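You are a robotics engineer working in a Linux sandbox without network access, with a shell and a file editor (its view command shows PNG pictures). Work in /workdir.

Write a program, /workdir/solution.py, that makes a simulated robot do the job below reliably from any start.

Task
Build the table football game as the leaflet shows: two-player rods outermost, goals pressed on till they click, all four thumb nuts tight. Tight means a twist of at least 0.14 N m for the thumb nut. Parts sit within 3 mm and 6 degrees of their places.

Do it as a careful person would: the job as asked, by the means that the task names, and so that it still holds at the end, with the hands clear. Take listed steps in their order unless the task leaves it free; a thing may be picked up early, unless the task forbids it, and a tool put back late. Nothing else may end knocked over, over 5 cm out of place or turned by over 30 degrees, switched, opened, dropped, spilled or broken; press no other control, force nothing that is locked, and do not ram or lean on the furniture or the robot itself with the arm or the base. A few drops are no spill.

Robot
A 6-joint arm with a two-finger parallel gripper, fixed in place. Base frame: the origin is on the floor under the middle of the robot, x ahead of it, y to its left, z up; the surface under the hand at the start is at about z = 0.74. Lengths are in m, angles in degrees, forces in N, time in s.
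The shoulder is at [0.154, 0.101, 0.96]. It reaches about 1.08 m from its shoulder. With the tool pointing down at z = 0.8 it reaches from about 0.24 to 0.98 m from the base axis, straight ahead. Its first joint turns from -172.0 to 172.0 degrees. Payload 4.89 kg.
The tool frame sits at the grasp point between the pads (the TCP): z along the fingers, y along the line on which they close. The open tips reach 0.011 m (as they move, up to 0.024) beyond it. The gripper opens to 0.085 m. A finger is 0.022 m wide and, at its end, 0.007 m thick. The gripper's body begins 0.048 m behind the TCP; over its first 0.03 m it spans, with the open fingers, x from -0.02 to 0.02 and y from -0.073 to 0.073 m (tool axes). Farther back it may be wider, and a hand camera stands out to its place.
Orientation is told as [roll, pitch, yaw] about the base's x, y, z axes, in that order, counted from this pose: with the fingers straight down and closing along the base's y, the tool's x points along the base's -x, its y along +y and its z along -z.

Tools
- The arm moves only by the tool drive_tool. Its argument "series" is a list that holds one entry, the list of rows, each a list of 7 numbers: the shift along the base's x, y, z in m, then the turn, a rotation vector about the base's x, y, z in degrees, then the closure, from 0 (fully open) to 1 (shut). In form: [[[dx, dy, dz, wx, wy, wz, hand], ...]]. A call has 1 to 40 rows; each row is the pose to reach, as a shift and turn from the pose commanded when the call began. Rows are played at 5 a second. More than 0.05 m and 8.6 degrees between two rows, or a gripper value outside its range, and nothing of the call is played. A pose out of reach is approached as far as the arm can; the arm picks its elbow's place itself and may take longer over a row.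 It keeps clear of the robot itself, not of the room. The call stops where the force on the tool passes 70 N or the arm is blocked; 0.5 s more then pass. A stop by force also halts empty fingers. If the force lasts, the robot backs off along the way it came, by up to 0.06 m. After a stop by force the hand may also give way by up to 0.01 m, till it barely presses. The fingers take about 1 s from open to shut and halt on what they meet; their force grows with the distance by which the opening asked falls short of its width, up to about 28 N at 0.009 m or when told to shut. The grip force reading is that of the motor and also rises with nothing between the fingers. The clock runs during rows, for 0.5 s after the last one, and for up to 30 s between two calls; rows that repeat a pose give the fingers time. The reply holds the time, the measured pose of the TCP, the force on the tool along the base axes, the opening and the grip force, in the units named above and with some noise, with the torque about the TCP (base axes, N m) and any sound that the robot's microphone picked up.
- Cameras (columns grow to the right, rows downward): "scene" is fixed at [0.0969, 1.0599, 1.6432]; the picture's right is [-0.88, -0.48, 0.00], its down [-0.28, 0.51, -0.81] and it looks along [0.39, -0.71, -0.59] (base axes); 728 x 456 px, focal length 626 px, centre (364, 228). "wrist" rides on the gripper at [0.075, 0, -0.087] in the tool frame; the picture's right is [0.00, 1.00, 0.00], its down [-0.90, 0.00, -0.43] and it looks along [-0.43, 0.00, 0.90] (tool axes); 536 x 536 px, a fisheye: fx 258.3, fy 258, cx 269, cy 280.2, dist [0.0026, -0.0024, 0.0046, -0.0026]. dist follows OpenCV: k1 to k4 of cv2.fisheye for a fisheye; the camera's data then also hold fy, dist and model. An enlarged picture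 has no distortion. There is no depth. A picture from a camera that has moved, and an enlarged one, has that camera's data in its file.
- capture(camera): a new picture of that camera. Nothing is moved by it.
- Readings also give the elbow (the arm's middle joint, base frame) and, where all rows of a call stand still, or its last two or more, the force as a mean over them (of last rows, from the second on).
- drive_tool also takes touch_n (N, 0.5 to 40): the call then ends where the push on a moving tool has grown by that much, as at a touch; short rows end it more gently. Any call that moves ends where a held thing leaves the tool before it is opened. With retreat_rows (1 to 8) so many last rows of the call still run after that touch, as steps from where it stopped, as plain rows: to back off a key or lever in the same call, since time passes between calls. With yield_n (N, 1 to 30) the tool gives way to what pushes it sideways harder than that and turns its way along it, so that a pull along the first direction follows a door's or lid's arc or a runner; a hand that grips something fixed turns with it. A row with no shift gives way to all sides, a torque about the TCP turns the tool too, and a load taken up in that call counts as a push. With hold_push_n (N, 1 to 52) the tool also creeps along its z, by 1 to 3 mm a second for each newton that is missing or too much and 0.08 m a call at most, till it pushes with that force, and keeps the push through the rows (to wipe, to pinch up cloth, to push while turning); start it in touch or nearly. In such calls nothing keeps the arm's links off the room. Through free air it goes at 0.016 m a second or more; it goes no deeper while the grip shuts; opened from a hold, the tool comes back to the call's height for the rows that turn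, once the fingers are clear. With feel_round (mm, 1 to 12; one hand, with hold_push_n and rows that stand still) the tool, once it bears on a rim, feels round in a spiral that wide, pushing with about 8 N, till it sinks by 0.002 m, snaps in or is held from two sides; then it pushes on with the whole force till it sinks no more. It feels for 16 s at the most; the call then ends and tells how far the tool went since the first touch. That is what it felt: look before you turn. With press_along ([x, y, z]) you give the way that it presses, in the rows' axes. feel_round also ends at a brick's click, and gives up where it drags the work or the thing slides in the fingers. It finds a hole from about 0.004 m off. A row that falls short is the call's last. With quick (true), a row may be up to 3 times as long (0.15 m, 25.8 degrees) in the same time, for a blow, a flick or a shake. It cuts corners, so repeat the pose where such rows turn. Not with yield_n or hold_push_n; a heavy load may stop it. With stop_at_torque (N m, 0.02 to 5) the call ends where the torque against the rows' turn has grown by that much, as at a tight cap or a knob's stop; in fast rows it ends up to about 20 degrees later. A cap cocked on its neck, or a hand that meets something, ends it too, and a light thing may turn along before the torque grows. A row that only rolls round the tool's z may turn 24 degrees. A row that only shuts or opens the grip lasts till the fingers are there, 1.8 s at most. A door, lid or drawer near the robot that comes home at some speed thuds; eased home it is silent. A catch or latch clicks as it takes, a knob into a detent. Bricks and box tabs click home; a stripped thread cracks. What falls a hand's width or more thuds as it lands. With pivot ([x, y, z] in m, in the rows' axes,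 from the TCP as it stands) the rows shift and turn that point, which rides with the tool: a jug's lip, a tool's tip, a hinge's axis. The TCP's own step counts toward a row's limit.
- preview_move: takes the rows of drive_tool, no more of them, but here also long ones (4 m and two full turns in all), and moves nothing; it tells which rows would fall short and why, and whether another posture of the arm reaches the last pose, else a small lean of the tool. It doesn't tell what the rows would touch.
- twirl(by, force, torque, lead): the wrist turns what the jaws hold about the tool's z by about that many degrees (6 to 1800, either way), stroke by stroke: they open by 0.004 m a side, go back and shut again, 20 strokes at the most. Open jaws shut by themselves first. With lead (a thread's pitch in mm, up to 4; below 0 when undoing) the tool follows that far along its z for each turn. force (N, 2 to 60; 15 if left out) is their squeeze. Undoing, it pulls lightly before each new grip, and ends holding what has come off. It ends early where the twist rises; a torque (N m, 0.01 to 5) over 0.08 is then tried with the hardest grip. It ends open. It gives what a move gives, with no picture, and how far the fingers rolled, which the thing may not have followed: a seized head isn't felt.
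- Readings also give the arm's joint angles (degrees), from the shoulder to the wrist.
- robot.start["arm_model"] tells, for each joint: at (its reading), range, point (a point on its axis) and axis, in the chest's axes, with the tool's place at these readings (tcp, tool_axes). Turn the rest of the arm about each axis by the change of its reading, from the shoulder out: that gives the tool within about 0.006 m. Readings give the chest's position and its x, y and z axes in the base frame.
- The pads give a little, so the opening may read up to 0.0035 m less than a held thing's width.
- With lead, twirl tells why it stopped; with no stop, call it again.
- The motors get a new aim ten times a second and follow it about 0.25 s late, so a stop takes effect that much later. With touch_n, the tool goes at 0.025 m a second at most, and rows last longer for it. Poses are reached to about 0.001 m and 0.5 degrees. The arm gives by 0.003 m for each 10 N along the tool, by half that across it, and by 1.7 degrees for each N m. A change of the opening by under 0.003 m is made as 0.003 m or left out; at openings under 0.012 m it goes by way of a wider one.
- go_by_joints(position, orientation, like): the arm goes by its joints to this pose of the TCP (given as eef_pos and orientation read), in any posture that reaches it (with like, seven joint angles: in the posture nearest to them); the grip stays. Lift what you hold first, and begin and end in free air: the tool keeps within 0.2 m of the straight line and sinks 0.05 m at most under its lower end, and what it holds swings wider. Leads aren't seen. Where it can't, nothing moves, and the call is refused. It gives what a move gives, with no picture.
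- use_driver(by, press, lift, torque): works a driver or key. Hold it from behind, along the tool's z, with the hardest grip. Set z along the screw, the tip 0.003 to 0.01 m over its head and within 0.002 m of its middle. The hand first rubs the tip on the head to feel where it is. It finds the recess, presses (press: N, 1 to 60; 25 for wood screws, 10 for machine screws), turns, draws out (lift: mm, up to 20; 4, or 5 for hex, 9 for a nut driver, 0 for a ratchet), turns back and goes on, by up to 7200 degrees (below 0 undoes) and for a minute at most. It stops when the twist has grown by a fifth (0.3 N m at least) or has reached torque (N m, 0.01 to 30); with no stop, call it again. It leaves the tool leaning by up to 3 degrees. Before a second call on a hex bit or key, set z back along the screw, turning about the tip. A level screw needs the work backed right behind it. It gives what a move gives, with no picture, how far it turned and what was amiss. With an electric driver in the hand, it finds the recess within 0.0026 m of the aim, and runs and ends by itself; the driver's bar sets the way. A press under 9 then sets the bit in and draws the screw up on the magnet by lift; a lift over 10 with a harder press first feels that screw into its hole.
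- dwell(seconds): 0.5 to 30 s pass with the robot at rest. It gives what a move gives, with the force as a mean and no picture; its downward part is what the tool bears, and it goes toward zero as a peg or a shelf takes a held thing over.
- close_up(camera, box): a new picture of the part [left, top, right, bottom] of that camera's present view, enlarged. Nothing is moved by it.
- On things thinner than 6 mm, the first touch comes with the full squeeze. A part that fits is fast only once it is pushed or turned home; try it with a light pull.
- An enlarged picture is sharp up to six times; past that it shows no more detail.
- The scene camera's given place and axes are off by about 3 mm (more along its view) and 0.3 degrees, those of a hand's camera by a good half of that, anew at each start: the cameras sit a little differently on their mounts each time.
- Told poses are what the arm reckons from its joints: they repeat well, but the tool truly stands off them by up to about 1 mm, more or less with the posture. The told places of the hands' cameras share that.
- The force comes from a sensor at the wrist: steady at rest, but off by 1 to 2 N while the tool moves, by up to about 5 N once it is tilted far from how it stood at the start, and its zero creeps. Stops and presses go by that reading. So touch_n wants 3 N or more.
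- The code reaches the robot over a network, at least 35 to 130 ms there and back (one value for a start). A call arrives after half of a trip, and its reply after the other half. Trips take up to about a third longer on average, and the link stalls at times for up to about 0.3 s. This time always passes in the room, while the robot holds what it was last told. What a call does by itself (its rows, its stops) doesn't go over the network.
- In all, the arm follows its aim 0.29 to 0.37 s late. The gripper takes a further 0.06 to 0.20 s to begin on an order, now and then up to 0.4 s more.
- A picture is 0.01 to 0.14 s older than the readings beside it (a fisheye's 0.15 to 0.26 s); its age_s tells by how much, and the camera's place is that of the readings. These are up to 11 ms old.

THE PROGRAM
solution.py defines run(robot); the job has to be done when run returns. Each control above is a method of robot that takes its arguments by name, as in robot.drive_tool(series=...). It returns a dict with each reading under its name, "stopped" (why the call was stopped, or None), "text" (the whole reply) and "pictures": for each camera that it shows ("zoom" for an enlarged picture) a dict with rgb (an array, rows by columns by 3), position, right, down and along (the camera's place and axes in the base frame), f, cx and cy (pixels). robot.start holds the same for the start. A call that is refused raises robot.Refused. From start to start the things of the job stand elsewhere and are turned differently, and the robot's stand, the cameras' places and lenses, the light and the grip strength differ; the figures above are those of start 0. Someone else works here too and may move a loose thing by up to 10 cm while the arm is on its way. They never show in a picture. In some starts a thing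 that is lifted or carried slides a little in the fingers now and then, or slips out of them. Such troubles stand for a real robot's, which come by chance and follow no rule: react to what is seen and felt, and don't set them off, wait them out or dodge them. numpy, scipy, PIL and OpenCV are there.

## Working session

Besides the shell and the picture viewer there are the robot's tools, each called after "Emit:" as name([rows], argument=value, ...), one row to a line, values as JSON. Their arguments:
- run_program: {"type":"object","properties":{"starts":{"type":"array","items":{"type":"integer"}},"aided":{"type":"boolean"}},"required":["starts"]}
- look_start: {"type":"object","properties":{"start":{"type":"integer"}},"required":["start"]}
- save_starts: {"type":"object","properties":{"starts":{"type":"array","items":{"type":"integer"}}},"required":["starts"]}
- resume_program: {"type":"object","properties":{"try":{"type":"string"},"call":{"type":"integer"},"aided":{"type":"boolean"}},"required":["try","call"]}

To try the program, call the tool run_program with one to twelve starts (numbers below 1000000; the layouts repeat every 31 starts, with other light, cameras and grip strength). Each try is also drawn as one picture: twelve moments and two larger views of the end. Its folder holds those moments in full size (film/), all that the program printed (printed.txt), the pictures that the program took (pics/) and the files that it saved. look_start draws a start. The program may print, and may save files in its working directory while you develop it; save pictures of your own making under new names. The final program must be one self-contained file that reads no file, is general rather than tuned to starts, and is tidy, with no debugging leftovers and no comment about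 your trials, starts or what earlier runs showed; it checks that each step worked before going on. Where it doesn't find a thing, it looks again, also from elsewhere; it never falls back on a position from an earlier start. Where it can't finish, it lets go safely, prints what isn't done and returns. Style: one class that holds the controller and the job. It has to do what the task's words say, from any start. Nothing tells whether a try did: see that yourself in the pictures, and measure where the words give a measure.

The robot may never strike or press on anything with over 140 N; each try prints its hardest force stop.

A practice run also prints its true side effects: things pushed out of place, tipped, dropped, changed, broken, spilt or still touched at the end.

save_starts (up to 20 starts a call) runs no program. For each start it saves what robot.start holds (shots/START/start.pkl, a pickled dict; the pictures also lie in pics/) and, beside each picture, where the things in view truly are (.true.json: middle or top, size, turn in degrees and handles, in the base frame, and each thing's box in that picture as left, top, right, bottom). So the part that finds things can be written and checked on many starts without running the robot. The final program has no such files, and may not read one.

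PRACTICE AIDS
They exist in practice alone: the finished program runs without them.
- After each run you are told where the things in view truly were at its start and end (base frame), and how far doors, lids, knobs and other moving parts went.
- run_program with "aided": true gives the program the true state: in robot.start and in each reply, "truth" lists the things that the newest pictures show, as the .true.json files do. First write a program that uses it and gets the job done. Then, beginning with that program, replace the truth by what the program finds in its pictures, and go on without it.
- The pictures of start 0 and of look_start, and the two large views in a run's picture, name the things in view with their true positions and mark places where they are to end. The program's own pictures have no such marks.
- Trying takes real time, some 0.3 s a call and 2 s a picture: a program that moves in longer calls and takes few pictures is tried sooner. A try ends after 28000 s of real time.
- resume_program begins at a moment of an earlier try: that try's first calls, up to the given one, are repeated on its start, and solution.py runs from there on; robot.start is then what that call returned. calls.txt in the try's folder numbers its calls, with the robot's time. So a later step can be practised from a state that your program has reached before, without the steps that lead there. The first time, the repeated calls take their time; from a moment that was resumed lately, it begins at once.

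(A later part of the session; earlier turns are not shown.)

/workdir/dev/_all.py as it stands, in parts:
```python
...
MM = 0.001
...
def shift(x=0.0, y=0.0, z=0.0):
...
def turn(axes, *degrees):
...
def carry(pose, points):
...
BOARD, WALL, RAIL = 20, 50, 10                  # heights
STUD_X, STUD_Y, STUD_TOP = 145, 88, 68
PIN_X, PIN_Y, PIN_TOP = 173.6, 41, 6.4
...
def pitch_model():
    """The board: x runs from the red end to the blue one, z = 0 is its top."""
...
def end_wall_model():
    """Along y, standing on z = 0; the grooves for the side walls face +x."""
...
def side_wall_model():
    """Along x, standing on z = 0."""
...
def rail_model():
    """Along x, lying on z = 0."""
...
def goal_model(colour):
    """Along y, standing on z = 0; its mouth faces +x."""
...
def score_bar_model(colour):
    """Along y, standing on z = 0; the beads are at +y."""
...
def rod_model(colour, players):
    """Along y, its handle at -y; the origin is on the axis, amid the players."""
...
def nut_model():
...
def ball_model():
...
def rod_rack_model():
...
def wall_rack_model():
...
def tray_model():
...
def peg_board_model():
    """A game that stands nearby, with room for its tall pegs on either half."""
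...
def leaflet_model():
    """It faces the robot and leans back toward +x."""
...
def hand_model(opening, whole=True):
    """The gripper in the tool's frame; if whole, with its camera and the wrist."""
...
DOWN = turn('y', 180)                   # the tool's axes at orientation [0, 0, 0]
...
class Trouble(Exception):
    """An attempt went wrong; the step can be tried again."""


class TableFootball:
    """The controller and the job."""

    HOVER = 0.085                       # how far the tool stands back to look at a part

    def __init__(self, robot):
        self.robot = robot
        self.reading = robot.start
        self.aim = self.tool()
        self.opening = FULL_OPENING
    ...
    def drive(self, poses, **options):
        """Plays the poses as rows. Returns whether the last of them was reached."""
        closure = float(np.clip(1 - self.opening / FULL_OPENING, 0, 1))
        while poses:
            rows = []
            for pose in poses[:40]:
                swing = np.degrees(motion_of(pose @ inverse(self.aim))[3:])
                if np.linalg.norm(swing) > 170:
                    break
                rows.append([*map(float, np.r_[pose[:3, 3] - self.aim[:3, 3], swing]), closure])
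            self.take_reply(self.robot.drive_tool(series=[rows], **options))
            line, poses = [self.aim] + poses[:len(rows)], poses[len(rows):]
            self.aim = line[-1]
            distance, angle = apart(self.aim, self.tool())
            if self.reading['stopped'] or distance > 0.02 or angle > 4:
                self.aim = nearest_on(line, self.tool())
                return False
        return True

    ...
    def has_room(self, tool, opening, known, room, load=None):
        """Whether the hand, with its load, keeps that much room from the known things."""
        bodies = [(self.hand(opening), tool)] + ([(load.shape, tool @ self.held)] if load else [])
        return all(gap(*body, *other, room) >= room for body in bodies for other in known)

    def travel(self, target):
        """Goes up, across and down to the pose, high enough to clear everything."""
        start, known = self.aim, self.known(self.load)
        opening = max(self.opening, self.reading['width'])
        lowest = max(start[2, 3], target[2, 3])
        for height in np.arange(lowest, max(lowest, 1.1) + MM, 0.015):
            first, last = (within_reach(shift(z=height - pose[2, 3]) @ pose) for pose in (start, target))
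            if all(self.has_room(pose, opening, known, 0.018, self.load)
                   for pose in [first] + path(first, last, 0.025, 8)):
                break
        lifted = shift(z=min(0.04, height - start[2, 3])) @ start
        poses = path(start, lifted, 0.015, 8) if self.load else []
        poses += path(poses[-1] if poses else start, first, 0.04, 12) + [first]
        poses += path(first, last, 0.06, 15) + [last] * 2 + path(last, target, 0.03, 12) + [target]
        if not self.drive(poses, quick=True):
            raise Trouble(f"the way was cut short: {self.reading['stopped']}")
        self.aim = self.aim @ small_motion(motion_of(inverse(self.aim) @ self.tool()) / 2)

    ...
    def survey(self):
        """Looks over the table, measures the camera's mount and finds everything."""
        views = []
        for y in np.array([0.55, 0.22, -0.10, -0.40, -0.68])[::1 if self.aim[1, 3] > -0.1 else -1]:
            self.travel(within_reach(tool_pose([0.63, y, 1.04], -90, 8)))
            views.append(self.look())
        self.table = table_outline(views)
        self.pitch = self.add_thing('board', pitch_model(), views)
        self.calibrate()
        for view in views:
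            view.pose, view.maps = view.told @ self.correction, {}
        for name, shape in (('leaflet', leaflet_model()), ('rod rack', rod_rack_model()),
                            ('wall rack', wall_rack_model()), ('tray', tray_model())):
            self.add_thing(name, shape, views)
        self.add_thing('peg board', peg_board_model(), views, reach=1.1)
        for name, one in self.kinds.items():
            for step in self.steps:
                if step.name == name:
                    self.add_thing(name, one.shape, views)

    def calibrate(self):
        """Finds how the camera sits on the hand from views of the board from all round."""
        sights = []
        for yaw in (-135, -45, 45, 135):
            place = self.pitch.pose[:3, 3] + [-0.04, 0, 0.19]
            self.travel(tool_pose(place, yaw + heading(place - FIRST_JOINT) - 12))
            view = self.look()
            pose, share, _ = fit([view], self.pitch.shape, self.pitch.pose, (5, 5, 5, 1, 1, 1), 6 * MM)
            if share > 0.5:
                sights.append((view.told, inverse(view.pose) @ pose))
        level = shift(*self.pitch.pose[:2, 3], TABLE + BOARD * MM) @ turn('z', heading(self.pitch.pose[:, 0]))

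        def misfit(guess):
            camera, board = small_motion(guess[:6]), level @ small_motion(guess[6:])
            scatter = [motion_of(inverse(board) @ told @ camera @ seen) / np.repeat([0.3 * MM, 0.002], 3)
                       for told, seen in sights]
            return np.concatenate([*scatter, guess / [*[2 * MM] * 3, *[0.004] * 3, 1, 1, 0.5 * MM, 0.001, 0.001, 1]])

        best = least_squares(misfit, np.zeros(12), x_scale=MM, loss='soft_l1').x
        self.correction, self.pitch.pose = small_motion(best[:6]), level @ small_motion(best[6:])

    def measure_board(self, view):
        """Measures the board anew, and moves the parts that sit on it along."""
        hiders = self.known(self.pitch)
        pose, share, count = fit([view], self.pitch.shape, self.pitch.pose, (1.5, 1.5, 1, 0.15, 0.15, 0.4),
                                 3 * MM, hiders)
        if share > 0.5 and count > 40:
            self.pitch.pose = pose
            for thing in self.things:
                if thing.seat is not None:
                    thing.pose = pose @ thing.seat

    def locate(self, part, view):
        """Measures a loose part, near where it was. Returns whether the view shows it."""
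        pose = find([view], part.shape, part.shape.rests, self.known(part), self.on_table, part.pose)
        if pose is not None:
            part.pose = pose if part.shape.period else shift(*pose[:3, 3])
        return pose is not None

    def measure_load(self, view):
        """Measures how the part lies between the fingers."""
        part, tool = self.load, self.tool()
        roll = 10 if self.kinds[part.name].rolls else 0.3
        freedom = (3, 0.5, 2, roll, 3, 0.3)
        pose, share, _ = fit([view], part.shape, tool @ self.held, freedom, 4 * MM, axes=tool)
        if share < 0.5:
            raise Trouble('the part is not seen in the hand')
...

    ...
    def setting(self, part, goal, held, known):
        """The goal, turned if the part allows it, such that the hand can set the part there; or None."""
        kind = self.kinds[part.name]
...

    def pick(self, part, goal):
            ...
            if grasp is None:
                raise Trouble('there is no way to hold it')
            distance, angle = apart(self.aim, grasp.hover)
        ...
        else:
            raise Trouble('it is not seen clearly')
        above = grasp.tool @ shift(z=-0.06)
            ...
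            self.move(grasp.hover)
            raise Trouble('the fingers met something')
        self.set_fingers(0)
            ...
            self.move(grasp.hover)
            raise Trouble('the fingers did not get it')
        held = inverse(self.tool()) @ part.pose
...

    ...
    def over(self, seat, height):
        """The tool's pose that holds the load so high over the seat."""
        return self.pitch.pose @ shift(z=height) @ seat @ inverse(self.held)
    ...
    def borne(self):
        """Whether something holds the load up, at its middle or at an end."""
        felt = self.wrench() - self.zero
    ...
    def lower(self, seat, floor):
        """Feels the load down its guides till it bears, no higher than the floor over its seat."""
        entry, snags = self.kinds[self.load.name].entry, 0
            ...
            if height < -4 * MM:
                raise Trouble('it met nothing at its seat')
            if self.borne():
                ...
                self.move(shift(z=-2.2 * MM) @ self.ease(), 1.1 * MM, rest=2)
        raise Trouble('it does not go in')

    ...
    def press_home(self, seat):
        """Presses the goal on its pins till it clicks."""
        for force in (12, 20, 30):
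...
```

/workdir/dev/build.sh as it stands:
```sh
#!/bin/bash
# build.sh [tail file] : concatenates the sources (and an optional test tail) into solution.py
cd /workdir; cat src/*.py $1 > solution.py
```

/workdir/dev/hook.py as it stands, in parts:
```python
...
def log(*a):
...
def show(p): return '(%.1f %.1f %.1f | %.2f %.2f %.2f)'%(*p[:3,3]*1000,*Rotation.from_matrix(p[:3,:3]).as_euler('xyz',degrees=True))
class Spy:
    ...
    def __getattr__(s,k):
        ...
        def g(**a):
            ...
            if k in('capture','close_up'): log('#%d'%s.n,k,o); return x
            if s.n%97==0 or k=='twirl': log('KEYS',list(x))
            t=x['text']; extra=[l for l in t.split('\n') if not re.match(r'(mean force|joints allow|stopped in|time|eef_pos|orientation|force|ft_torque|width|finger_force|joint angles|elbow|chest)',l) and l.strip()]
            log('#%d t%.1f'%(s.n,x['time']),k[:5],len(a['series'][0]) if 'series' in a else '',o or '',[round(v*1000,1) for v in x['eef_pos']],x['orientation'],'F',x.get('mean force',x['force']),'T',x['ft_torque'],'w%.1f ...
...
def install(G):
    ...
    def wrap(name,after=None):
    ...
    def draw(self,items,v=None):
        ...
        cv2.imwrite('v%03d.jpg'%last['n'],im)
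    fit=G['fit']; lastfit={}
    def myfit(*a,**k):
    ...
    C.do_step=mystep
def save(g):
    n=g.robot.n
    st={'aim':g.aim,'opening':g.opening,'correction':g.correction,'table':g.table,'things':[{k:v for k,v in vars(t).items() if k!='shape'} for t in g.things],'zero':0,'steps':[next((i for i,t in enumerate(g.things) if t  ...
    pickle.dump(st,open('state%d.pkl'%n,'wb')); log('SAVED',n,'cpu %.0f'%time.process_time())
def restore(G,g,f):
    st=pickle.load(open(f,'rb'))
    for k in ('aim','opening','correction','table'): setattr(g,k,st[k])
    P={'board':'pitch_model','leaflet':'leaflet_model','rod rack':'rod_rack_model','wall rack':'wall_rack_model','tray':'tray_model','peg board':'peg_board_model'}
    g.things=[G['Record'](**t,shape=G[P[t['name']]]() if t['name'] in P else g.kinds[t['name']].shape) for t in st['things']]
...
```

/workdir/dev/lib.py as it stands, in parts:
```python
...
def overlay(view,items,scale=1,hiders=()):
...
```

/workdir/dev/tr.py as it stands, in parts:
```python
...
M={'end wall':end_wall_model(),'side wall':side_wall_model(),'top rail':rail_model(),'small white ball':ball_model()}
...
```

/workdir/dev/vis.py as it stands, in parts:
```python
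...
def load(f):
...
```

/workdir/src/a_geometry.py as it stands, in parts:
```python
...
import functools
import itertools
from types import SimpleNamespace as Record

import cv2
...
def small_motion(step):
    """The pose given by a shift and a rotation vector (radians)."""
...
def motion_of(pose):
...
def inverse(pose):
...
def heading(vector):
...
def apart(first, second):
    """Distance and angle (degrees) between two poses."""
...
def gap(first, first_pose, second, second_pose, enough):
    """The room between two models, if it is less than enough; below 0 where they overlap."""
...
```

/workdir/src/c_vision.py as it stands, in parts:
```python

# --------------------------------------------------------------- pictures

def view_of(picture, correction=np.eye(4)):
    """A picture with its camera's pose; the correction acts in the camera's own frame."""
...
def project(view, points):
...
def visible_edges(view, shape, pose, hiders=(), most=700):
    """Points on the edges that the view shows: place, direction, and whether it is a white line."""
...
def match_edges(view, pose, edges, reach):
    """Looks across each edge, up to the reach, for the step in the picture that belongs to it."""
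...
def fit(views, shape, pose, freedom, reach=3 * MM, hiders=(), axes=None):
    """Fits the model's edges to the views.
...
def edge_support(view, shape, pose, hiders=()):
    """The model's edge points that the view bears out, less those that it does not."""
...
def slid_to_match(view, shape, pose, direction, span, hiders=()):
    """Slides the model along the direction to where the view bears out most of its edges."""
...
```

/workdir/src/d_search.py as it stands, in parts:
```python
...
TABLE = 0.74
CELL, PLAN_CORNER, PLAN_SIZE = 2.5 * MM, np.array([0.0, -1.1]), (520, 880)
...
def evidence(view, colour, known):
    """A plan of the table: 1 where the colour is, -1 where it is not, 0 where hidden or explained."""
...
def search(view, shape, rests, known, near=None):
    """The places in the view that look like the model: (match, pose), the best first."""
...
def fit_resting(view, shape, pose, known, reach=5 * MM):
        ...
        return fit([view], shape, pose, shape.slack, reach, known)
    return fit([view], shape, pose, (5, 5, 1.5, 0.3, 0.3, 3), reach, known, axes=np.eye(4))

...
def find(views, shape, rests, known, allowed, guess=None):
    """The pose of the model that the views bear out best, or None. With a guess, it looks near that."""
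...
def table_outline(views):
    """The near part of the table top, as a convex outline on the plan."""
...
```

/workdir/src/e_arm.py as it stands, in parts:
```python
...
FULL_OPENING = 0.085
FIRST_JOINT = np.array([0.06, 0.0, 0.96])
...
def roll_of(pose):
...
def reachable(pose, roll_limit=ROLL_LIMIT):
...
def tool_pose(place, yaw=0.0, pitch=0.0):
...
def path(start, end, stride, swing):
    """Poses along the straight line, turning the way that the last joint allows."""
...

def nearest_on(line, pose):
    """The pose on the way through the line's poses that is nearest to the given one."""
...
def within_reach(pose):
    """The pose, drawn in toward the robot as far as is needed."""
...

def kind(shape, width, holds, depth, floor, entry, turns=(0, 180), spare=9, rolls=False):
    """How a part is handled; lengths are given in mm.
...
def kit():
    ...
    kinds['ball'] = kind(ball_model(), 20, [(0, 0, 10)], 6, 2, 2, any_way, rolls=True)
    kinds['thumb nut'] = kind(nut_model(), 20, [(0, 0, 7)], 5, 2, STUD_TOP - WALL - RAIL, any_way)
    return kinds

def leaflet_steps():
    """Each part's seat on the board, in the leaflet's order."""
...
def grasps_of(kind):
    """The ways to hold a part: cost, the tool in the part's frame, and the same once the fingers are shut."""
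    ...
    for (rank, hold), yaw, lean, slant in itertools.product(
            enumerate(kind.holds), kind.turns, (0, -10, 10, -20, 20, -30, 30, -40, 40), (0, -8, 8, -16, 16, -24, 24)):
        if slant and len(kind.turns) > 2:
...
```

Emit:
resume_program(try="012_start1", call=246)

```text
start 1: the program ran to its end; ended at 716 s after 29 calls; force stops 0; side effects: tf nut0 is still touched; picture: runs/013_start1/film.png
truly, at the start (base frame, m): end wall middle [0.719, -0.3, 0.768], turned 79.0 degrees; side wall middle [0.675, -0.466, 0.773], turned -4.0 degrees; top rail middle [0.667, -0.576, 0.769], turned -4.0 degrees; red score bar middle [0.491, 0.333, 0.753], turned -65.0 degrees; small white ball middle [0.85, 0.387, 0.75], turned 70.0 degrees; end wall middle [0.783, -0.367, 0.768], turned -88.0 degrees; side wall middle [0.671, -0.522, 0.773], turned -4.0 degrees; top rail middle [0.663, -0.629, 0.769], turned -4.0 degrees; blue score bar middle [0.503, 0.43, 0.753], turned -16.0 degrees; small white ball middle [0.743, 0.562, 0.75], turned -177.0 degrees; red two-player rod middle [0.697, 0.25, 0.78], turned -90.0 degrees; blue three-player rod middle [0.697, 0.35, 0.78], turned -90.0 degrees; red three-player rod middle [0.578, 0.179, 0.768], turned -99.0 degrees; blue two-player rod middle [0.697, 0.3, 0.78], turned -90.0 degrees; red goal middle [0.737, 0.465, 0.757], turned 147.0 degrees; blue goal middle [0.619, 0.457, 0.757], turned 163.0 degrees
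truly, at the end (base frame, m): end wall middle [0.714, -0.206, 0.788], turned 90.0 degrees; side wall middle [0.802, -0.061, 0.785], turned -90.0 degrees; top rail middle [0.802, -0.06, 0.815], turned 90.0 degrees; red score bar middle [0.491, 0.333, 0.753], turned -65.0 degrees; small white ball middle [0.85, 0.387, 0.75], turned 70.0 degrees; end wall middle [0.714, 0.084, 0.788], turned -90.0 degrees; side wall middle [0.626, -0.061, 0.785], turned 90.0 degrees; top rail middle [0.626, -0.061, 0.815], turned 90.0 degrees; blue score bar middle [0.503, 0.43, 0.753], turned -16.0 degrees; small white ball middle [0.743, 0.562, 0.75], turned -177.0 degrees; red two-player rod middle [0.688, 0.035, 0.793], turned -90.0 degrees; blue three-player rod middle [0.738, -0.029, 0.793], turned 90.0 degrees; red three-player rod middle [0.688, -0.093, 0.793], turned -90.0 degrees; blue two-player rod middle [0.739, -0.157, 0.793], turned 90.0 degrees; red goal middle [0.713, 0.113, 0.777], turned -90.0 degrees; blue goal middle [0.713, -0.234, 0.777], turned -90.0 degrees
[-0.07, 0.01, 0.01] 0.0196 [1.6, 1.0, -8.9]
0 -10.5 0.22 [0.3, -0.7, 0.6] []
1 -12.9 0.31 [-1.0, -0.7, 1.4] []
2 -15.5 0.32 [0.0, -0.9, 0.7] []
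3 -18.1 0.38 [-0.2, -1.2, 0.8] []
4 -20.3 0.39 [-1.1, -1.1, 0.8] []
5 -22.8 0.48 [0.2, 0.2, 0.8] []
6 -25.2 0.46 [-0.1, -0.7, 0.6] []
7 -28.1 0.4 [-1.0, -0.3, 1.3] []
8 -30.4 0.37 [0.1, -0.6, 0.7] []
9 -33.0 0.28 [0.1, -1.0, 0.9] []
10 -35.5 0.31 [0.4, -0.2, 0.7] []
11 -38.2 0.26 [-0.6, -0.8, 1.6] []
12 -40.7 0.26 [0.8, -1.3, 0.4] []
13 -43.0 0.21 [-0.4, -0.7, 0.6] []
0 -53.4 0.07 [0.1, 0.1, 0.8] []
1 -63.6 -0.05 [-1.0, -0.9, 1.4] []
2 -72.8 0.43 [-1.1, -0.3, 1.6] []
3 -83.1 0.33 [0.2, -0.2, 1.1] []
4 -93.3 0.19 [0.0, -0.5, 0.7] []
5 -103.7 0.01 [-0.8, -0.9, 1.5] []
6 -113.2 0.26 [-0.4, -0.4, 0.7] []
7 -122.8 0.37 [0.6, -1.1, 0.6] []
8 -133.3 0.28 [-0.8, -0.8, 0.5] []
9 -143.6 -0.06 [-0.4, -0.4, 0.6] []
10 -153.7 -0.07 [-0.8, -0.1, 2.0] []
11 -163.0 0.34 [-0.4, -0.8, 0.1] []
12 -173.0 0.3 [-0.5, -0.8, 0.3] []
13 176.8 0.23 [-1.0, -0.7, 0.1] []
```

```bash
cd /workdir && cat > dev/s3.py <<'E'
from tr import *
st=pickle.load(open('/workdir/runs/012_start1/state234.pkl','rb'))
fs=sorted(glob.glob('/workdir/runs/012_start1/pics/*wrist.png')); print(fs[-3:])
m=M['nut']; ims=[]
for f,tool,w,p in zip(fs[-3:],[shift(.9181,-.1167,.8504)@turn('xyz',-.1,.1,-82.4)@DOWN,shift(.802,-.2061,.8663)@turn('xyz',.1,.1,-30.1)@DOWN,shift(.8017,-.2069,.9194)@turn('xyz',1.6,1,-8.9)@DOWN],(.0384,.02,.0296),[shift(.9185,-.1158,.7402),shift(.802,-.2061,.8385),shift(.801,-.2056,.8203)]):
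    v=view_of(load(f),st['correction']); v.hiders=[(hand_model(w,False),tool)]
    p,sh,n=fit([v],m,p,(3,3,.01,.01,.01,.01),2*MM); print(show(p),sh,n)
    e=visible_edges(v,m,p); mt=match_edges(v,p,e,1*MM)
    import collections
    g=collections.defaultdict(list)
    for q,o,wt,sc,gr in zip(e,mt.offset,mt.weight,mt.scale,mt.gradient):
        r=np.hypot(*q[:2]); 
        if wt>.3: g[round(r*1000,1),round(q[2]*1000) if abs(q[5])<.5 else 'side'].append(o/sc*1000*np.sign(gr@np.r_[q[:2],0]))
    for k in g: print(k,len(g[k]),np.mean(g[k]).round(2))
    c=project(v,carry(p,m.middle)); s=5 if w==.02 else 8; im=overlay(v,[(m,p)],s); u=(c*s).astype(int); ims.append(im[u[1]-200:u[1]+200,u[0]-200:u[0]+200])
cv2.imwrite('/workdir/dev/a.png',np.hstack(ims))
E
cd dev && python3 s3.py | sed 's/np.float64//'
```

```text
['/workdir/runs/012_start1/pics/276_wrist.png', '/workdir/runs/012_start1/pics/281_wrist.png', '/workdir/runs/012_start1/pics/294_wrist.png']
(0.9188 -0.1167 0.7402 | 0.00 -0.00 -0.00) 0.8210526315789474 95
((10.1), 0) 13 0.18
((10.0), 0) 9 0.23
((10.1), 12) 18 0.3
((10.0), 12) 19 0.25
((4.2), 12) 14 -0.02
((10.1), 'side') 16 -0.08
(0.8013 -0.2059 0.8385 | -0.00 -0.00 -0.00) 0.873015873015873 63
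((10.1), 0) 8 -0.09
((10.0), 0) 7 0.03
((10.1), 12) 14 0.24
((10.0), 12) 15 0.16
((4.2), 12) 16 -0.04
(0.8013 -0.2059 0.8203 | -0.00 -0.00 0.00) 0.7659574468085106 94
((10.1), 0) 11 0.01
((10.0), 0) 7 0.14
((10.1), 12) 20 0.35
((10.0), 12) 19 0.29
((4.2), 12) 15 -0.15
((10.1), 'side') 16 0.1
```

View /workdir/dev/a.png

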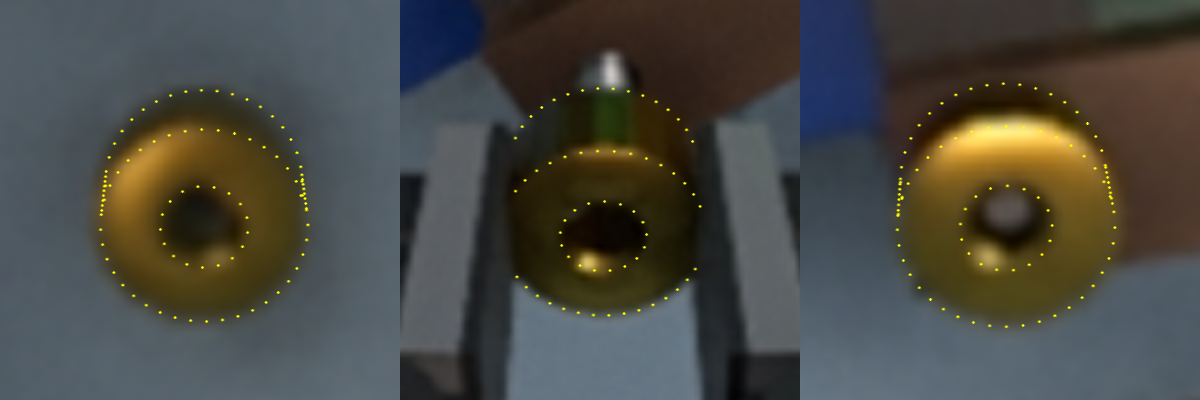

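```bash
cd /workdir && cat > src/f_control.py <<'E'


class Trouble(Exception):
    """An attempt went wrong; the step can be tried again."""


class TableFootball:
    """The controller and the job."""

    HOVER = 0.085                       # how far the tool stands back to look at a part
    NUT_TORQUE = 0.25                   # N m
    STATIONS = (0.55, 0.22, -0.10, -0.40, -0.68)

    def __init__(self, robot):
        self.robot = robot
        self.reading = robot.start
        self.aim = self.tool()          # the commanded pose
        self.opening = FULL_OPENING
        self.zero = self.wrench()
        self.correction = np.eye(4)
        self.kinds = kit()
        self.grasps = {name: grasps_of(one) for name, one in self.kinds.items()}
        self.steps = leaflet_steps()
        self.things = []
        self.pitch = self.table = self.bare = None
        self.back = np.inf              # the room's wall is beyond this x
        self.load = self.held = None    # the part in the hand and its pose in the tool's frame

    # ------------------------------------------------------------- moving

    def tool(self):
        return shift(*self.reading['eef_pos']) @ turn('xyz', *self.reading['orientation']) @ DOWN

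    def wrench(self):
        return np.r_[self.reading.get('mean force', self.reading['force']), self.reading['ft_torque']]

    def holding(self):
        return abs(self.reading['width'] + 1.5 * MM - self.kinds[self.load.name].width) < 3.2 * MM

    def drive(self, poses, **options):
        """Plays the poses as rows. Returns whether the last of them was reached."""
        closure = float(np.clip(1 - self.opening / FULL_OPENING, 0, 1))
        while poses:
            rows = []
            for pose in poses[:40]:
                swing = np.degrees(motion_of(pose @ inverse(self.aim))[3:])
                if np.linalg.norm(swing) > 170:
                    break
                rows.append([*map(float, np.r_[pose[:3, 3] - self.aim[:3, 3], swing]), closure])
            self.reading = self.robot.drive_tool(series=[rows], **options)
            line, poses = [self.aim] + poses[:len(rows)], poses[len(rows):]
            distance, angle = apart(line[-1], self.tool())
            reached = not self.reading['stopped'] and distance < 0.02 and angle < 4
            self.aim = line[-1] if reached else nearest_on(line, self.tool())
            if self.load and not self.holding():
                raise Trouble('it has left the fingers')
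            if not reached:
                return False
        return True

    def move(self, pose, stride=0.03, swing=8.0, rest=0, **options):
        return self.drive(path(self.aim, pose, stride, swing) + [pose] * rest, **options)

    def set_fingers(self, opening):
        self.opening = opening
        self.drive([self.aim] * 2)

    def known(self, *without):
        return [(thing.shape, thing.pose) for thing in self.things
                if not any(thing is other for other in without)]

    @staticmethod
    def hand(opening, whole=True):
        return hand_model(round(np.clip(opening, 0.004, FULL_OPENING) / 0.002) * 0.002, whole)

    def has_room(self, tool, opening, known, room, load=None):
        """Whether the hand, with its load, keeps that much room from the known things."""
        bodies = [(self.hand(opening), tool)] + ([(load.shape, tool @ self.held)] if load else [])
        corners = np.vstack([carry(pose, shape.corners) for shape, pose in bodies])
        return (corners[:, 0].max() < self.back and corners[:, 2].min() > TABLE
                and all(gap(*body, *other, room) >= room for body in bodies for other in known))

    def travel(self, target):
        """Goes up, across and down to the pose, high enough to clear everything."""
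        start, known = self.aim, self.known(self.load)
        opening = max(self.opening, self.reading['width'])
        lowest = max(start[2, 3], target[2, 3])
        for height, inset in itertools.product(np.arange(lowest, max(lowest, 1.1) + MM, 0.015), (2.0, 0.85)):
            first, last = (within_reach(shift(z=height - pose[2, 3]) @ pose) for pose in (start, target))
            way = [first, *(shift(x=min(0, inset - pose[0, 3])) @ pose for pose in (first, last)), last]
            if all(self.has_room(pose, opening, known, 0.018, self.load)
                   for pose in [first] + route(way, 0.025, 8)):
                break
        lifted = shift(z=min(0.04, height - start[2, 3]) if self.load else 0) @ start
        poses = route([start, lifted], 0.015, 8) + route([lifted, first], 0.04, 12) + [first]
        poses += route(way, 0.06, 15) + [last] * 2 + route([last, target], 0.03, 12) + [target] * 2
        if not self.drive(poses, quick=True):
            raise Trouble(f"the way was cut short: {self.reading['stopped']}")
        self.aim = self.aim @ small_motion(motion_of(inverse(self.aim) @ self.tool()) / 2)

    # ------------------------------------------------------------ looking

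    def look(self):
        view = view_of(self.robot.capture(camera='wrist')['pictures']['wrist'], self.correction)
        view.hiders = [(self.hand(self.reading['width'], False), self.tool())]
        return view

    def look_at(self, place, height, yaw):
        """A view with the camera over the place; the yaw counts from the arm's direction."""
        pose = tool_pose([*place[:2], TABLE + height], yaw + heading(place - FIRST_JOINT) - 12)
        pose = within_reach(pose @ shift(x=-0.04))
        while pose[2, 3] < 1.1 and not self.has_room(pose, self.opening, self.known(self.load), 0.02, self.load):
            pose = within_reach(shift(-0.015, 0, 0.015) @ pose)
        self.travel(pose)
        return self.look()

    def views_round(self, place):
        """More and more views: of the place, if one is given, and then of the whole table."""
        for height, yaw in ((0.22, 0), (0.3, 100), (0.3, -100)) if place is not None else ():
            yield self.look_at(place, height, yaw)
        for x, yaw, order in ((0.72, 100, 1), (0.45, 0, -1)):
            for y in self.STATIONS[::order]:
                yield self.look_at(np.array([x, y, TABLE]), 0.27, yaw)

    def on_table(self, place, reach=0.85):
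        near = self.pitch is None or np.linalg.norm(place - self.pitch.pose[:3, 3]) < reach
        return near and cv2.pointPolygonTest(self.table, (min(place[0], 0.88), place[1]), True) > -0.01

    def add_thing(self, name, shape, views, reach=0.85, fallen=False):
        rests = shape.rests + shape.fallen * fallen
        pose = find(views, shape, rests, self.known(), lambda place: self.on_table(place, reach))
        if pose is not None:
            self.things.append(Record(name=name, shape=shape, pose=pose, seat=None))
            return self.things[-1]

    def search_for(self, name, shape, place=None):
        """Looks for a thing from one place after another."""
        for view in self.views_round(place):
            thing = self.add_thing(name, shape, [view], fallen=True)
            if thing:
                return thing
        raise Trouble(f'the {name} is not to be seen')

    def forget(self, thing):
        self.things = [other for other in self.things if other is not thing]

    def survey(self):
        """Looks over the table, measures the camera's mount and finds everything."""
        views = []
        for y in self.STATIONS[::1 if self.aim[1, 3] > -0.1 else -1]:
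            self.travel(within_reach(tool_pose([0.63, y, 1.04], -90, 8)))
            views.append(self.look())
        self.table = table_outline(views)
        self.bare = np.any([evidence(view, 'table', []) > 0 for view in views], axis=0)
        self.pitch = self.add_thing('board', pitch_model(), views) or self.search_for('board', pitch_model())
        self.calibrate()
        for view in views:
            view.pose, view.maps = view.told @ self.correction, {}
        for name, shape in (('leaflet', leaflet_model()), ('rod rack', rod_rack_model()),
                            ('wall rack', wall_rack_model()), ('tray', tray_model())):
            self.add_thing(name, shape, views)
        self.add_thing('peg board', peg_board_model(), views, reach=1.1)
        for name, one in self.kinds.items():
            for step in self.steps:
                if step.name == name:
                    self.add_thing(name, one.shape, views)
        self.back = max(1.0, *(carry(thing.pose, thing.shape.corners)[:, 0].max() for thing in self.things)) + 0.012

    def calibrate(self):
        """Finds how the camera sits on the hand from views of the board from all round."""
        sights = []
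        for yaw in (-135, -45, 45, 135):
            place = self.pitch.pose[:3, 3] + [-0.04, 0, 0.19]
            self.travel(tool_pose(place, yaw + heading(place - FIRST_JOINT) - 12))
            view = self.look()
            pose, share, _ = fit([view], self.pitch.shape, self.pitch.pose, (5, 5, 5, 1, 1, 1), 6 * MM)
            if share > 0.5:
                sights.append((view.told, inverse(view.pose) @ pose))
        level = shift(*self.pitch.pose[:2, 3], TABLE + BOARD * MM) @ turn('z', heading(self.pitch.pose[:, 0]))

        def misfit(guess):
            camera, board = small_motion(guess[:6]), level @ small_motion(guess[6:])
            scatter = [motion_of(inverse(board) @ told @ camera @ seen) / np.repeat([0.3 * MM, 0.002], 3)
                       for told, seen in sights]
            return np.concatenate([*scatter, guess / [*[2 * MM] * 3, *[0.004] * 3, 1, 1, 0.5 * MM, 0.001, 0.001, 1]])

        best = least_squares(misfit, np.zeros(12), x_scale=MM, loss='soft_l1').x
        self.correction, self.pitch.pose = small_motion(best[:6]), level @ small_motion(best[6:])

    def measure_board(self, view):
        """Measures the board anew, and moves the parts that sit on it along."""
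        seated = [thing for thing in self.things if thing.seat is not None]
        shape, start = self.pitch.shape, self.pitch.pose
        pose, share, count = fit([view], shape, start, (1.5, 1.5, 1, 0.15, 0.15, 0.4), 3 * MM, self.known(self.pitch))
        if share < 0.6 and count > 40:
            pose, share, count = fit([view], shape, start, (6, 6, 1, 0.15, 0.15, 2), 10 * MM, self.known(self.pitch))
        moved = share < 0.6 and count > 40
        if moved:
            views = (self.look_at(start[:3, 3], 0.3, yaw) for yaw in (0, 90, -90))
            poses = (find([other], shape, shape.rests, self.known(self.pitch, *seated), self.on_table)
                     for other in views)
            pose = next((pose for pose in poses if pose is not None), start)
        self.pitch.pose = pose
        for thing in seated:
            thing.pose = pose @ thing.seat
        if moved:
            raise Trouble('the board is not where it was')

    def locate(self, part, view):
        """Measures a loose part, near where it was. Returns whether the view shows it."""
        rests = part.shape.rests + part.shape.fallen * (part.pose[2, 2] < 0.9)
        pose = find([view], part.shape, rests, self.known(part), self.on_table, part.pose)
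        if pose is not None:
            part.pose = pose if part.shape.period or pose[2, 2] < 0.9 else shift(*pose[:3, 3])
        return pose is not None

    def measure_load(self, view):
        """Measures how the part lies between the fingers."""
        part, tool = self.load, self.tool()
        shape, roll = part.shape, 10 if part.shape.slack else 0.3
        freedom = (2, 0.8, 1.5, roll, 1.5, 0.3) if shape.period else (2, 0.8, 0.3, 0.2, 0.2, 0.2)
        pose, share, _ = fit([view], shape, tool @ self.held, freedom, 2 * MM, axes=tool)
        support = 1.05 * max(edge_support(view, shape, pose), 0) + 20
        slips = [tool @ shift(z=drop) @ turn('y', tilt) @ self.held
                 for drop in (0, 6 * MM) for tilt in ((0,) if part.name == 'ball' else (0, -5, 5, -12, 12))]
        for start in [slid_to_match(view, shape, pose, tool[:3, 0], 0.02), *slips]:
            other, other_share, _ = fit([view], shape, start, (4, 0.8, 4, roll, 4, 0.3), 4 * MM, axes=tool)
            other_support = edge_support(view, shape, other)
            if other_support > support:
                pose, share, support = other, other_share, other_support
        if share < 0.45:
            raise Trouble('it is not seen in the hand')
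        distance, angle = apart(tool @ self.held, pose)
        part.pose, self.held = pose, inverse(tool) @ pose
        if distance > 4 * MM or angle > (12 if shape.slack else 3):
            raise Trouble('it has slid in the fingers')

    def sits(self, part, seat, view):
        """Whether the view shows the part in the seat."""
        goal = self.pitch.pose @ seat
        freedom = (1.5, 1.5, 1.5, 1, 3 if part.shape.slack else 1, 1) if part.shape.period else (1.5, 1.5, 0.7, *[0.3] * 3)
        pose, share, _ = fit([view], part.shape, goal, freedom, 4 * MM, self.known(part))
        distance, angle = apart(goal, pose)
        if share > 0.45:
            part.pose = pose
        return share > 0.45 and distance < 2.7 * MM and angle < 5

    # ----------------------------------------------------------- grasping

    def plan(self, part, goal=None, more=()):
        """The best way to take the part, such that it can be set at the goal if one is given; or None."""
        kind, best = self.kinds[part.name], None
        others = self.known(part) + list(more)
        for grasp in self.grasps[part.name]:
            if best and grasp.cost > best.cost:
                break
            tool = part.pose @ grasp.tool
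            hover = tool @ shift(z=-self.HOVER)
            cost = grasp.cost + abs(roll_of(tool) - roll_of(self.aim)) / 400
            if (tool[2, 2] > -0.62 or best and cost > best.cost
                    or not all(map(reachable, (tool, shift(z=0.04) @ tool, hover)))
                    or goal is not None and self.setting(part, goal, inverse(grasp.shut), others) is None):
                continue
            for spare, room, extra in ((9 * MM, 5 * MM, 0), (9 * MM, 2.5 * MM, 1.5), (4 * MM, 1.5 * MM, 4)):
                opening = min(kind.width + 2 * spare, FULL_OPENING)
                if best and cost + extra > best.cost:
                    break
                if (all(self.has_room(tool @ shift(z=-back), opening, others, room)
                        for back in (0, 0.02, 0.045, self.HOVER))
                        and self.has_room(tool, opening, [(part.shape, part.pose)], MM)):
                    best = Record(cost=cost + extra, tool=tool, hover=hover, opening=opening,
                                  held=inverse(grasp.shut))
        return best

    def setting(self, part, goal, held, known, on_stud=True):
        """The goal, turned if the part allows it, such that the hand can set the part there; or None."""
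        kind, options = self.kinds[part.name], []
        off_axis = np.linalg.norm(carry(held, part.shape.middle)[:2]) > 1.5 * MM or held[2, 2] > -0.998
        if part.name == 'thumb nut' and on_stud and off_axis:
            return None
        for yaw in range(0, 360, part.shape.period or 45):
            tool = goal @ turn('z', yaw) @ inverse(held)
            if reachable(tool) and reachable(shift(z=0.08) @ tool):
                options.append((abs(roll_of(tool)), yaw, tool))
        for _, yaw, tool in sorted(options, key=lambda option: option[:2]):
            if self.has_room(tool, kind.width + 0.01, known, 1.5 * MM):
                return goal @ turn('z', yaw)

    def pick(self, part, goal):
        """Takes the part, if it can be done in a way that suits the goal."""
        seen = False
        for _ in range(6):
            grasp = self.plan(part, goal) or self.plan(part)
            if grasp is None and seen:
                raise Trouble('there is no way to hold it')
            if grasp is None:
                view = self.look_at(part.pose[:3, 3], 0.16, 0)
            else:
                distance, angle = apart(self.aim, grasp.hover)
                self.opening = grasp.opening
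                if seen and distance < 0.02 and angle < 12:
                    break
                self.travel(grasp.hover)
                view = self.look()
            seen = self.locate(part, view)
            if not seen:
                self.forget(part)
                part = self.search_for(part.name, part.shape, part.pose[:3, 3])
        else:
            raise Trouble('it is not seen clearly')
        above = grasp.tool @ shift(z=-0.06)
        self.drive(path(self.aim, above, 0.01, 3) + path(above, grasp.tool, 0.005, 3), touch_n=7)
        if apart(self.tool(), grasp.tool)[0] > 3 * MM:
            self.move(grasp.hover)
            raise Trouble('the fingers met something')
        self.set_fingers(0)
        self.load, held = part, inverse(self.tool()) @ part.pose
        if not self.holding():
            self.load = None
            self.set_fingers(grasp.opening)
            self.move(grasp.hover)
            raise Trouble('the fingers did not get it')
        self.held = shift(held[0, 3] - grasp.held[0, 3], 0, held[2, 3] - grasp.held[2, 3]) @ grasp.held

    def let_go(self):
        part, self.load = self.load, None
        part.pose = self.tool() @ self.held
        self.set_fingers(min(self.kinds[part.name].width + 0.01, FULL_OPENING))
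        self.move(self.aim @ shift(z=-0.07), 0.012)

    def free_spots(self, part):
        """Upright poses of the part on the bare table, the nearest first."""
        others = self.known(part)
        room = cv2.distanceTransform(np.uint8(self.bare), cv2.DIST_L2, 3) * CELL
        rest = part.shape.rests[0]
        places = sorted(itertools.product(np.arange(0.36, 0.88, 0.03), np.arange(-0.6, 0.61, 0.03)),
                        key=lambda place: np.linalg.norm(place - part.pose[:2, 3]))
        for place, yaw in itertools.product(places, range(0, part.shape.period or 1, 45)):
            spot = shift(*place, TABLE) @ turn('z', yaw) @ rest
            cells = ((carry(spot, part.shape.skin)[:, :2] - PLAN_CORNER) / CELL).astype(int)
            near_game = (np.abs(carry(inverse(self.pitch.pose) @ spot, part.shape.skin)[:, :2]) < 0.21).all(1)
            if (room[cells[:, 1], cells[:, 0]].min() > 0.02 and not near_game.any()
                    and all(gap(part.shape, spot, *other, 0.035) >= 0.035 for other in others)):
                yield spot

    def set_aside(self):
        """Stands the load on the table, where it can be taken anew."""
        part = self.load
        spots = (self.setting(part, spot, self.held, self.known(part), False) for spot in self.free_spots(part))
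        spot = next((spot for spot in spots if spot is not None), None)
        if spot is None:
            raise Trouble('there is no room to set it down')
        seat = inverse(self.pitch.pose) @ spot
        self.travel(self.over(seat, 0.015))
        self.zero = self.wrench()
        self.lower(seat, 0.015, 0.015)
        self.let_go()

    # ------------------------------------------------------------ fitting

    def over(self, seat, height):
        """The tool's pose that holds the load so high over the seat."""
        return self.pitch.pose @ shift(z=height) @ seat @ inverse(self.held)

    def height_over(self, seat):
        return (inverse(self.pitch.pose) @ self.tool() @ self.held)[2, 3] - seat[2, 3]

    def borne(self):
        """Whether something holds the load up, at its middle or at an end."""
        felt = self.wrench() - self.zero
        return felt[2] > 2 or np.linalg.norm(felt[3:5]) > 0.2

    def eased(self):
        """The commanded pose, having given way sideways to the guides that the load runs in."""
        felt, place = self.wrench() - self.zero, self.aim[:3, 3]
        if np.linalg.norm(felt[:2]) < 1.5 and abs(felt[5]) < 0.12:
            return self.aim
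        return shift(*felt[:2] * 0.15 * MM) @ shift(*place) @ turn('z', felt[5] * 1.7) @ shift(*-place) @ self.aim

    def wiggle(self, size):
        """Rubs the load round on what it bears on, so that it finds its way in."""
        middle, poses = (self.aim @ self.held)[:3, 3], []
        for k in range(1, 17):
            angle, reach = k * np.pi / 4, size * min(k / 6, 1, (16 - k) / 5)
            twist = np.degrees(0.7 * reach / max(self.load.shape.radius, 0.05)) * np.sin(1.5 * angle)
            poses.append(shift(*middle + reach * np.array([np.cos(angle), np.sin(angle), 0]))
                         @ turn('z', twist) @ shift(*-middle) @ self.aim)
        self.drive(poses + poses[-1:] * 2)

    def lower(self, seat, entry, floor):
        """Feels the load down its guides till it bears, no higher than the floor over its seat."""
        snags, caught = [], False
        for _ in range(50):
            height = self.height_over(seat)
            if self.borne() and height < floor:
                return
            if height < -6 * MM:
                raise Trouble('it met nothing at its seat')
            if caught or self.borne():
                snags = [earlier for earlier in snags if earlier < height + 4 * MM] + [height]
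                if len(snags) > 5:
                    break
                self.wiggle((1 + 0.5 * len(snags)) * MM)
                caught = False
            elif entry - 4 * MM > height > 6 * MM:
                caught = not self.move(shift(z=-min(height - 2 * MM, 0.024)) @ self.eased(), 2.5 * MM, touch_n=5)
            else:
                self.move(shift(z=-2.2 * MM) @ self.eased(), 1.1 * MM, rest=2)
        raise Trouble('it does not go in')

    def line_up(self, seat):
        """Measures the load and the board, and brings the load just over its guides."""
        kind = self.kinds[self.load.name]
        self.travel(self.over(seat, max(kind.entry + 0.012, 0.075 - seat[2, 3] - kind.shape.low[2])))
        self.zero = self.wrench()
        view = self.look()
        self.measure_load(view)
        self.measure_board(view)
        aside = seat @ shift(x=-kind.stand_off)
        way = [self.aim, self.over(aside, self.height_over(seat) - 4 * MM), self.over(aside, kind.entry + 3 * MM)]
        poses = route(way, 4 * MM, 3) + route([way[-1], self.over(seat, kind.entry + 1.5 * MM)], 2 * MM, 3)
        if not self.drive(poses + poses[-1:] * 2, touch_n=7) and self.height_over(seat) > kind.entry + 6 * MM:
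            raise Trouble('something is in its way')

    def press_home(self):
        """Presses the goal on its pins till it clicks."""
        for force in (16, 24, 32, 40):
            self.drive([self.aim] * 10, hold_push_n=force)
            self.aim = shift(z=self.tool()[2, 3] - self.aim[2, 3]) @ self.aim
            if re.search('heard.*(snap|click)', self.reading['text']):
                return
        raise Trouble('it does not click')

    def twirl(self, by):
        """Turns the nut. Returns how far the fingers rolled."""
        self.reading = self.robot.twirl(by=by, force=15, torque=self.NUT_TORQUE, lead=float(np.sign(by)))
        self.aim, self.opening = self.tool(), self.reading['width']
        return self.reading['fingers rolled']

    def tighten(self):
        """Runs the nut down its stud till it is tight."""
        part, self.load = self.load, None
        stud = carry(self.tool() @ self.held, part.shape.middle)
        rolled = self.twirl(150)
        self.move(tool_pose([*stud[:2], self.aim[2, 3]], heading(-self.aim[:, 0])))
        for _ in range(6):
            rolled += self.twirl(1800)
            tight = 'twist' in (self.reading['stopped'] or '')
            if tight or rolled > 3600:
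                break
        self.load = part
        if not tight or rolled < 1200:
            raise Trouble('it does not run down its thread')

    def fit_in(self, seat):
        """Sets the load into its seat and looks whether it sits."""
        part, kind = self.load, self.kinds[self.load.name]
        self.line_up(seat)
        self.lower(seat, kind.entry, kind.bears)
        if 'goal' in part.name:
            self.press_home()
        if 'nut' in part.name:
            self.tighten()
        self.let_go()
        view = self.look()
        self.measure_board(view)
        views = itertools.chain([view], (self.look_at(part.pose[:3, 3], 0.2, yaw) for yaw in (90, -90)))
        if not any(self.sits(part, seat, view) for view in views):
            raise Trouble('it does not sit in its place')
        part.seat = inverse(self.pitch.pose) @ part.pose

    # ------------------------------------------------------------ the job

    def loose(self, name):
        return [thing for thing in self.things if thing.name == name and thing.seat is None]

    def recover(self):
        """Brings the hand into free air after a mishap, and finds a part that it has lost."""
        lost = self.load if self.load and not self.holding() else None
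        if lost:
            self.load, place = None, (self.tool() @ self.held)[:3, 3]
            self.forget(lost)
        self.move(within_reach(shift(z=0.03) @ self.aim), 0.005)
        if lost:
            self.opening = FULL_OPENING
            self.search_for(lost.name, lost.shape, place)

    def do_step(self, step):
        """Fetches a part and fits it, over again if need be."""
        misses, mishap = 0, False
        for _ in range(12):
            try:
                if mishap:
                    mishap = False
                    self.recover()
                goal = self.pitch.pose @ step.seat
                if self.load is None:
                    parts = self.loose(step.name) or [self.search_for(step.name, self.kinds[step.name].shape)]
                    self.pick(min(parts, key=lambda part: getattr(self.plan(part, goal), 'cost', np.inf)), goal)
                    misses = 0
                part = self.load
                goal = self.setting(part, goal, self.held, self.known(part))
                if goal is None or misses > 2:
                    self.set_aside()
                else:
                    self.fit_in(inverse(self.pitch.pose) @ goal)
                    step.part = part
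                    return
            except Trouble as trouble:
                print(f'{step.name}: {trouble}')
                misses, mishap = misses + 1, True
        raise Trouble(f'the {step.name} could not be fitted')

    def build(self):
        try:
            self.survey()
            for step in self.steps:
                self.do_step(step)
        except Trouble as trouble:
            print(trouble)
        self.move(within_reach(shift(z=0.1) @ self.aim))
        print('Not done:', [step.name for step in self.steps if step.part is None])


def run(robot):
    TableFootball(robot).build()
E
python3 - <<'E'
p='/workdir/src/e_arm.py'; s=open(p).read()
s=s.replace('''def nearest_on(line, pose):''','''def route(corners, stride, swing):
    """The paths from each corner to the next."""
    return [pose for start, end in zip(corners, corners[1:]) if not np.allclose(start, end)
            for pose in path(start, end, stride, swing)]


def nearest_on(line, pose):''')
a=s.index("def kind(shape"); b=s.index("def leaflet_steps")
s=s[:a]+'''def kind(shape, width, holds, depth, floor, entry, turns=(0, 180), bears=2, stand_off=0, rolls=False):
    """How a part is handled; lengths are given in mm.

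    It is held across its width at one of the holds, the best first, with the fingertips
    that deep beyond it but not under the floor. The turns are the ways in which the
    fingers may close, 0 being along its y. A part that rolls keeps its pose between
    slanted fingers. It comes down the stand-off behind its seat, meets its guides at the
    entry height over the seat, and is as far in as it goes by itself once it bears.
    """
    return Record(shape=shape, width=width * MM, holds=np.array(holds) * MM, depth=depth * MM,
                  floor=floor * MM, entry=entry * MM, turns=turns, bears=bears * MM,
                  stand_off=stand_off * MM, rolls=rolls)


def kit():
    """The kinds of parts, in the order in which they are looked for."""
    kinds, across, any_way = {}, (90, 270), range(0, 360, 15)
    for colour in ('red', 'blue'):
        kinds[f'{colour} goal'] = kind(goal_model(colour), 66, [(0, 0, 23)], 11, 7, PIN_TOP, bears=3.2, stand_off=3)
        kinds[f'{colour} three-player rod'] = kind(
            rod_model(colour, (-50, 0, 50)), 6, [(0, y, 0) for y in (-25, 25, -90)], 9, -20, 10, across, 5, rolls=True)
        kinds[f'{colour} two-player rod'] = kind(
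            rod_model(colour, (-38, 38)), 6, [(0, y, 0) for y in (-15, 0, 15, -90)], 9, -20, 10, across, 5, rolls=True)
        kinds[f'{colour} score bar'] = kind(
            score_bar_model(colour), 16, [(0, y, 5) for y in (0, -15, 15, -28, 28)], 4, 1, 6, across, 2.5)
    kinds['end wall'] = kind(
        end_wall_model(), 22, [(0, 0, 41), (0, -45, 38), (0, 45, 38)], 14, 15, STUD_TOP, across, 3)
    kinds['side wall'] = kind(side_wall_model(), 8, [(x, 0, 36) for x in (0, -30, 30)], 14, 18, WALL, bears=3)
    kinds['top rail'] = kind(rail_model(), 22, [(x, 0, 5) for x in (0, -30, 30)], 5, 0.5, STUD_TOP - WALL, bears=3)
    kinds['ball'] = kind(ball_model(), 20, [(0, 0, 10)], 6, 3, 2, any_way, 3.5, rolls=True)
    kinds['thumb nut'] = kind(nut_model(), 20, [(0, 0, 7)], 5, 2, STUD_TOP - WALL - RAIL, any_way, 8)
    return kinds


'''+s[b:]
s=s.replace("(0, -10, 10, -20, 20, -30, 30, -40, 40)","range(-50, 51, 10)")
open(p,'w').write(s)
p='/workdir/src/a_geometry.py'; s=open(p).read()
s=s.replace("import itertools\n","import itertools\nimport re\n")
open(p,'w').write(s)
p='/workdir/src/d_search.py'; s=open(p).read()
s=s.replace("(5, 5, 1.5, 0.3, 0.3, 3), reach","(5, 5, 1.5 if shape.period else 0.4, 0.3, 0.3, 3), reach")
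open(p,'w').write(s)

p='/workdir/dev/hook.py'; s=open(p).read()
a=s.index("    fit=G['fit']"); b=s.index("def save(g)")
s=s[:a]+'''    fit=G['fit']; fits=[]
    def myfit(*a,**k):
        r=fit(*a,**k); fits.append(r); del fits[:-40]; return r
    G['fit']=myfit
    def sh(pose=None):
        r=fits[-1] if pose is None else min(fits,key=lambda r:np.abs(r[0][:3,3]-pose[:3,3]).sum())
        return 'share %.2f n %d'%r[1:]
    def a_survey(s,a,r):
        log('  correction',show(s.correction),'back',s.back)
        for t in s.things: log('  ',t.name,show(t.pose))
        save(s)
    wrap('survey',a_survey)
    wrap('locate',lambda s,a,r:(log('   found' if r else '   NOTFOUND',show(a[0].pose),sh(a[0].pose)),draw(s,[a[0]])))
    wrap('measure_load',lambda s,a,r:(log('   held',show(s.held),sh(s.load.pose))))
    wrap('measure_board',lambda s,a,r:(log('   board',show(s.pitch.pose),sh()),draw(s,[s.pitch]+([s.load] if s.load else []))))
    wrap('sits',lambda s,a,r:(log('   off',show(G['inverse'](s.pitch.pose@a[1])@fits[-1][0]),sh(),r),draw(s,[s.pitch,a[0]])))
    wrap('search_for',lambda s,a,r:(log('   SEARCHED',show(r.pose),sh(r.pose)),draw(s,[r])))
    wrap('lower',lambda s,a,r:log('   bears at %.1f'%(1000*s.height_over(a[0]))))
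    for n in ('pick','do_step','fit_in','let_go','tighten','press_home','set_aside','recover','calibrate','wiggle'): wrap(n)
    init=G['Trouble'].__init__
    G['Trouble'].__init__=lambda s,*a:(init(s,*a),log('TROUBLE',*a))[0]
    done=C.do_step
    def mystep(self,step):
        r=done(self,step); save(self); return r
    C.do_step=mystep
'''+s[b:]
s=s.replace("'zero':0,","'bare':g.bare,'back':g.back,").replace("('aim','opening','correction','table'): setattr(g,k,st[k])","('aim','opening','correction','table','bare','back'): setattr(g,k,st[k])")
s=s.replace("            if s.n%97==0 or k=='twirl': log('KEYS',list(x))\n","")
open(p,'w').write(s)
E
cat > dev/t1.py <<'E'


def run(robot):
    import sys; sys.path.insert(0,'/workdir/dev'); import hook
    hook.install(globals())
    g=TableFootball(hook.Spy(robot))
    if robot.start['time']>1:
        hook.restore(globals(),g,open('/workdir/dev/resume.txt').read().strip())
        g.survey=lambda:None; step=g.do_step; g.do_step=lambda s:s.part or step(s)
    g.build()
E
dev/build.sh dev/t1.py; python3 -c "import solution"; cd dev; python3 s2.py 1 2 8 2>&1 | cut -c1-400
```

```text
1 | 22s | edge 0.28 | pitch 0.71,-0.06,-90 | leafl 0.89,0.32,-2 | rod r 0.72,0.27,90 | wall  0.67,-0.53,-4 | peg b 0.65,0.76,0 | tray 0.83,0.46,0 | nut 0.93,-0.38 | nut 0.88,-0.19 | nut 0.92,-0.12 | nut 1.02,-0.10
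2 | 22s | edge 0.32 | pitch 0.76,-0.11,-90 | leafl 0.95,0.25,-1 | rod r 0.77,0.22,90 | wall  0.65,-0.55,-2 | peg b 0.70,0.71,-0 | tray 0.88,0.43,0 | blue goal err 3/180 | nut 0.95,-0.01 | nut 0.96,-0.21 | nut 1.00,-0.13 | nut 0.97,-0.38
8 | 24s | edge 0.00 | pitch 0.66,-0.06,-90 | leafl 0.84,0.22,0 | rod r 0.68,0.26,91 | wall  0.66,-0.51,3 | peg b 0.60,0.76,-0 | tray 0.78,0.46,-0 | nut 0.88,-0.28 | nut 0.92,-0.15 | nut 0.99,-0.43 | nut 0.92,-0.07
```

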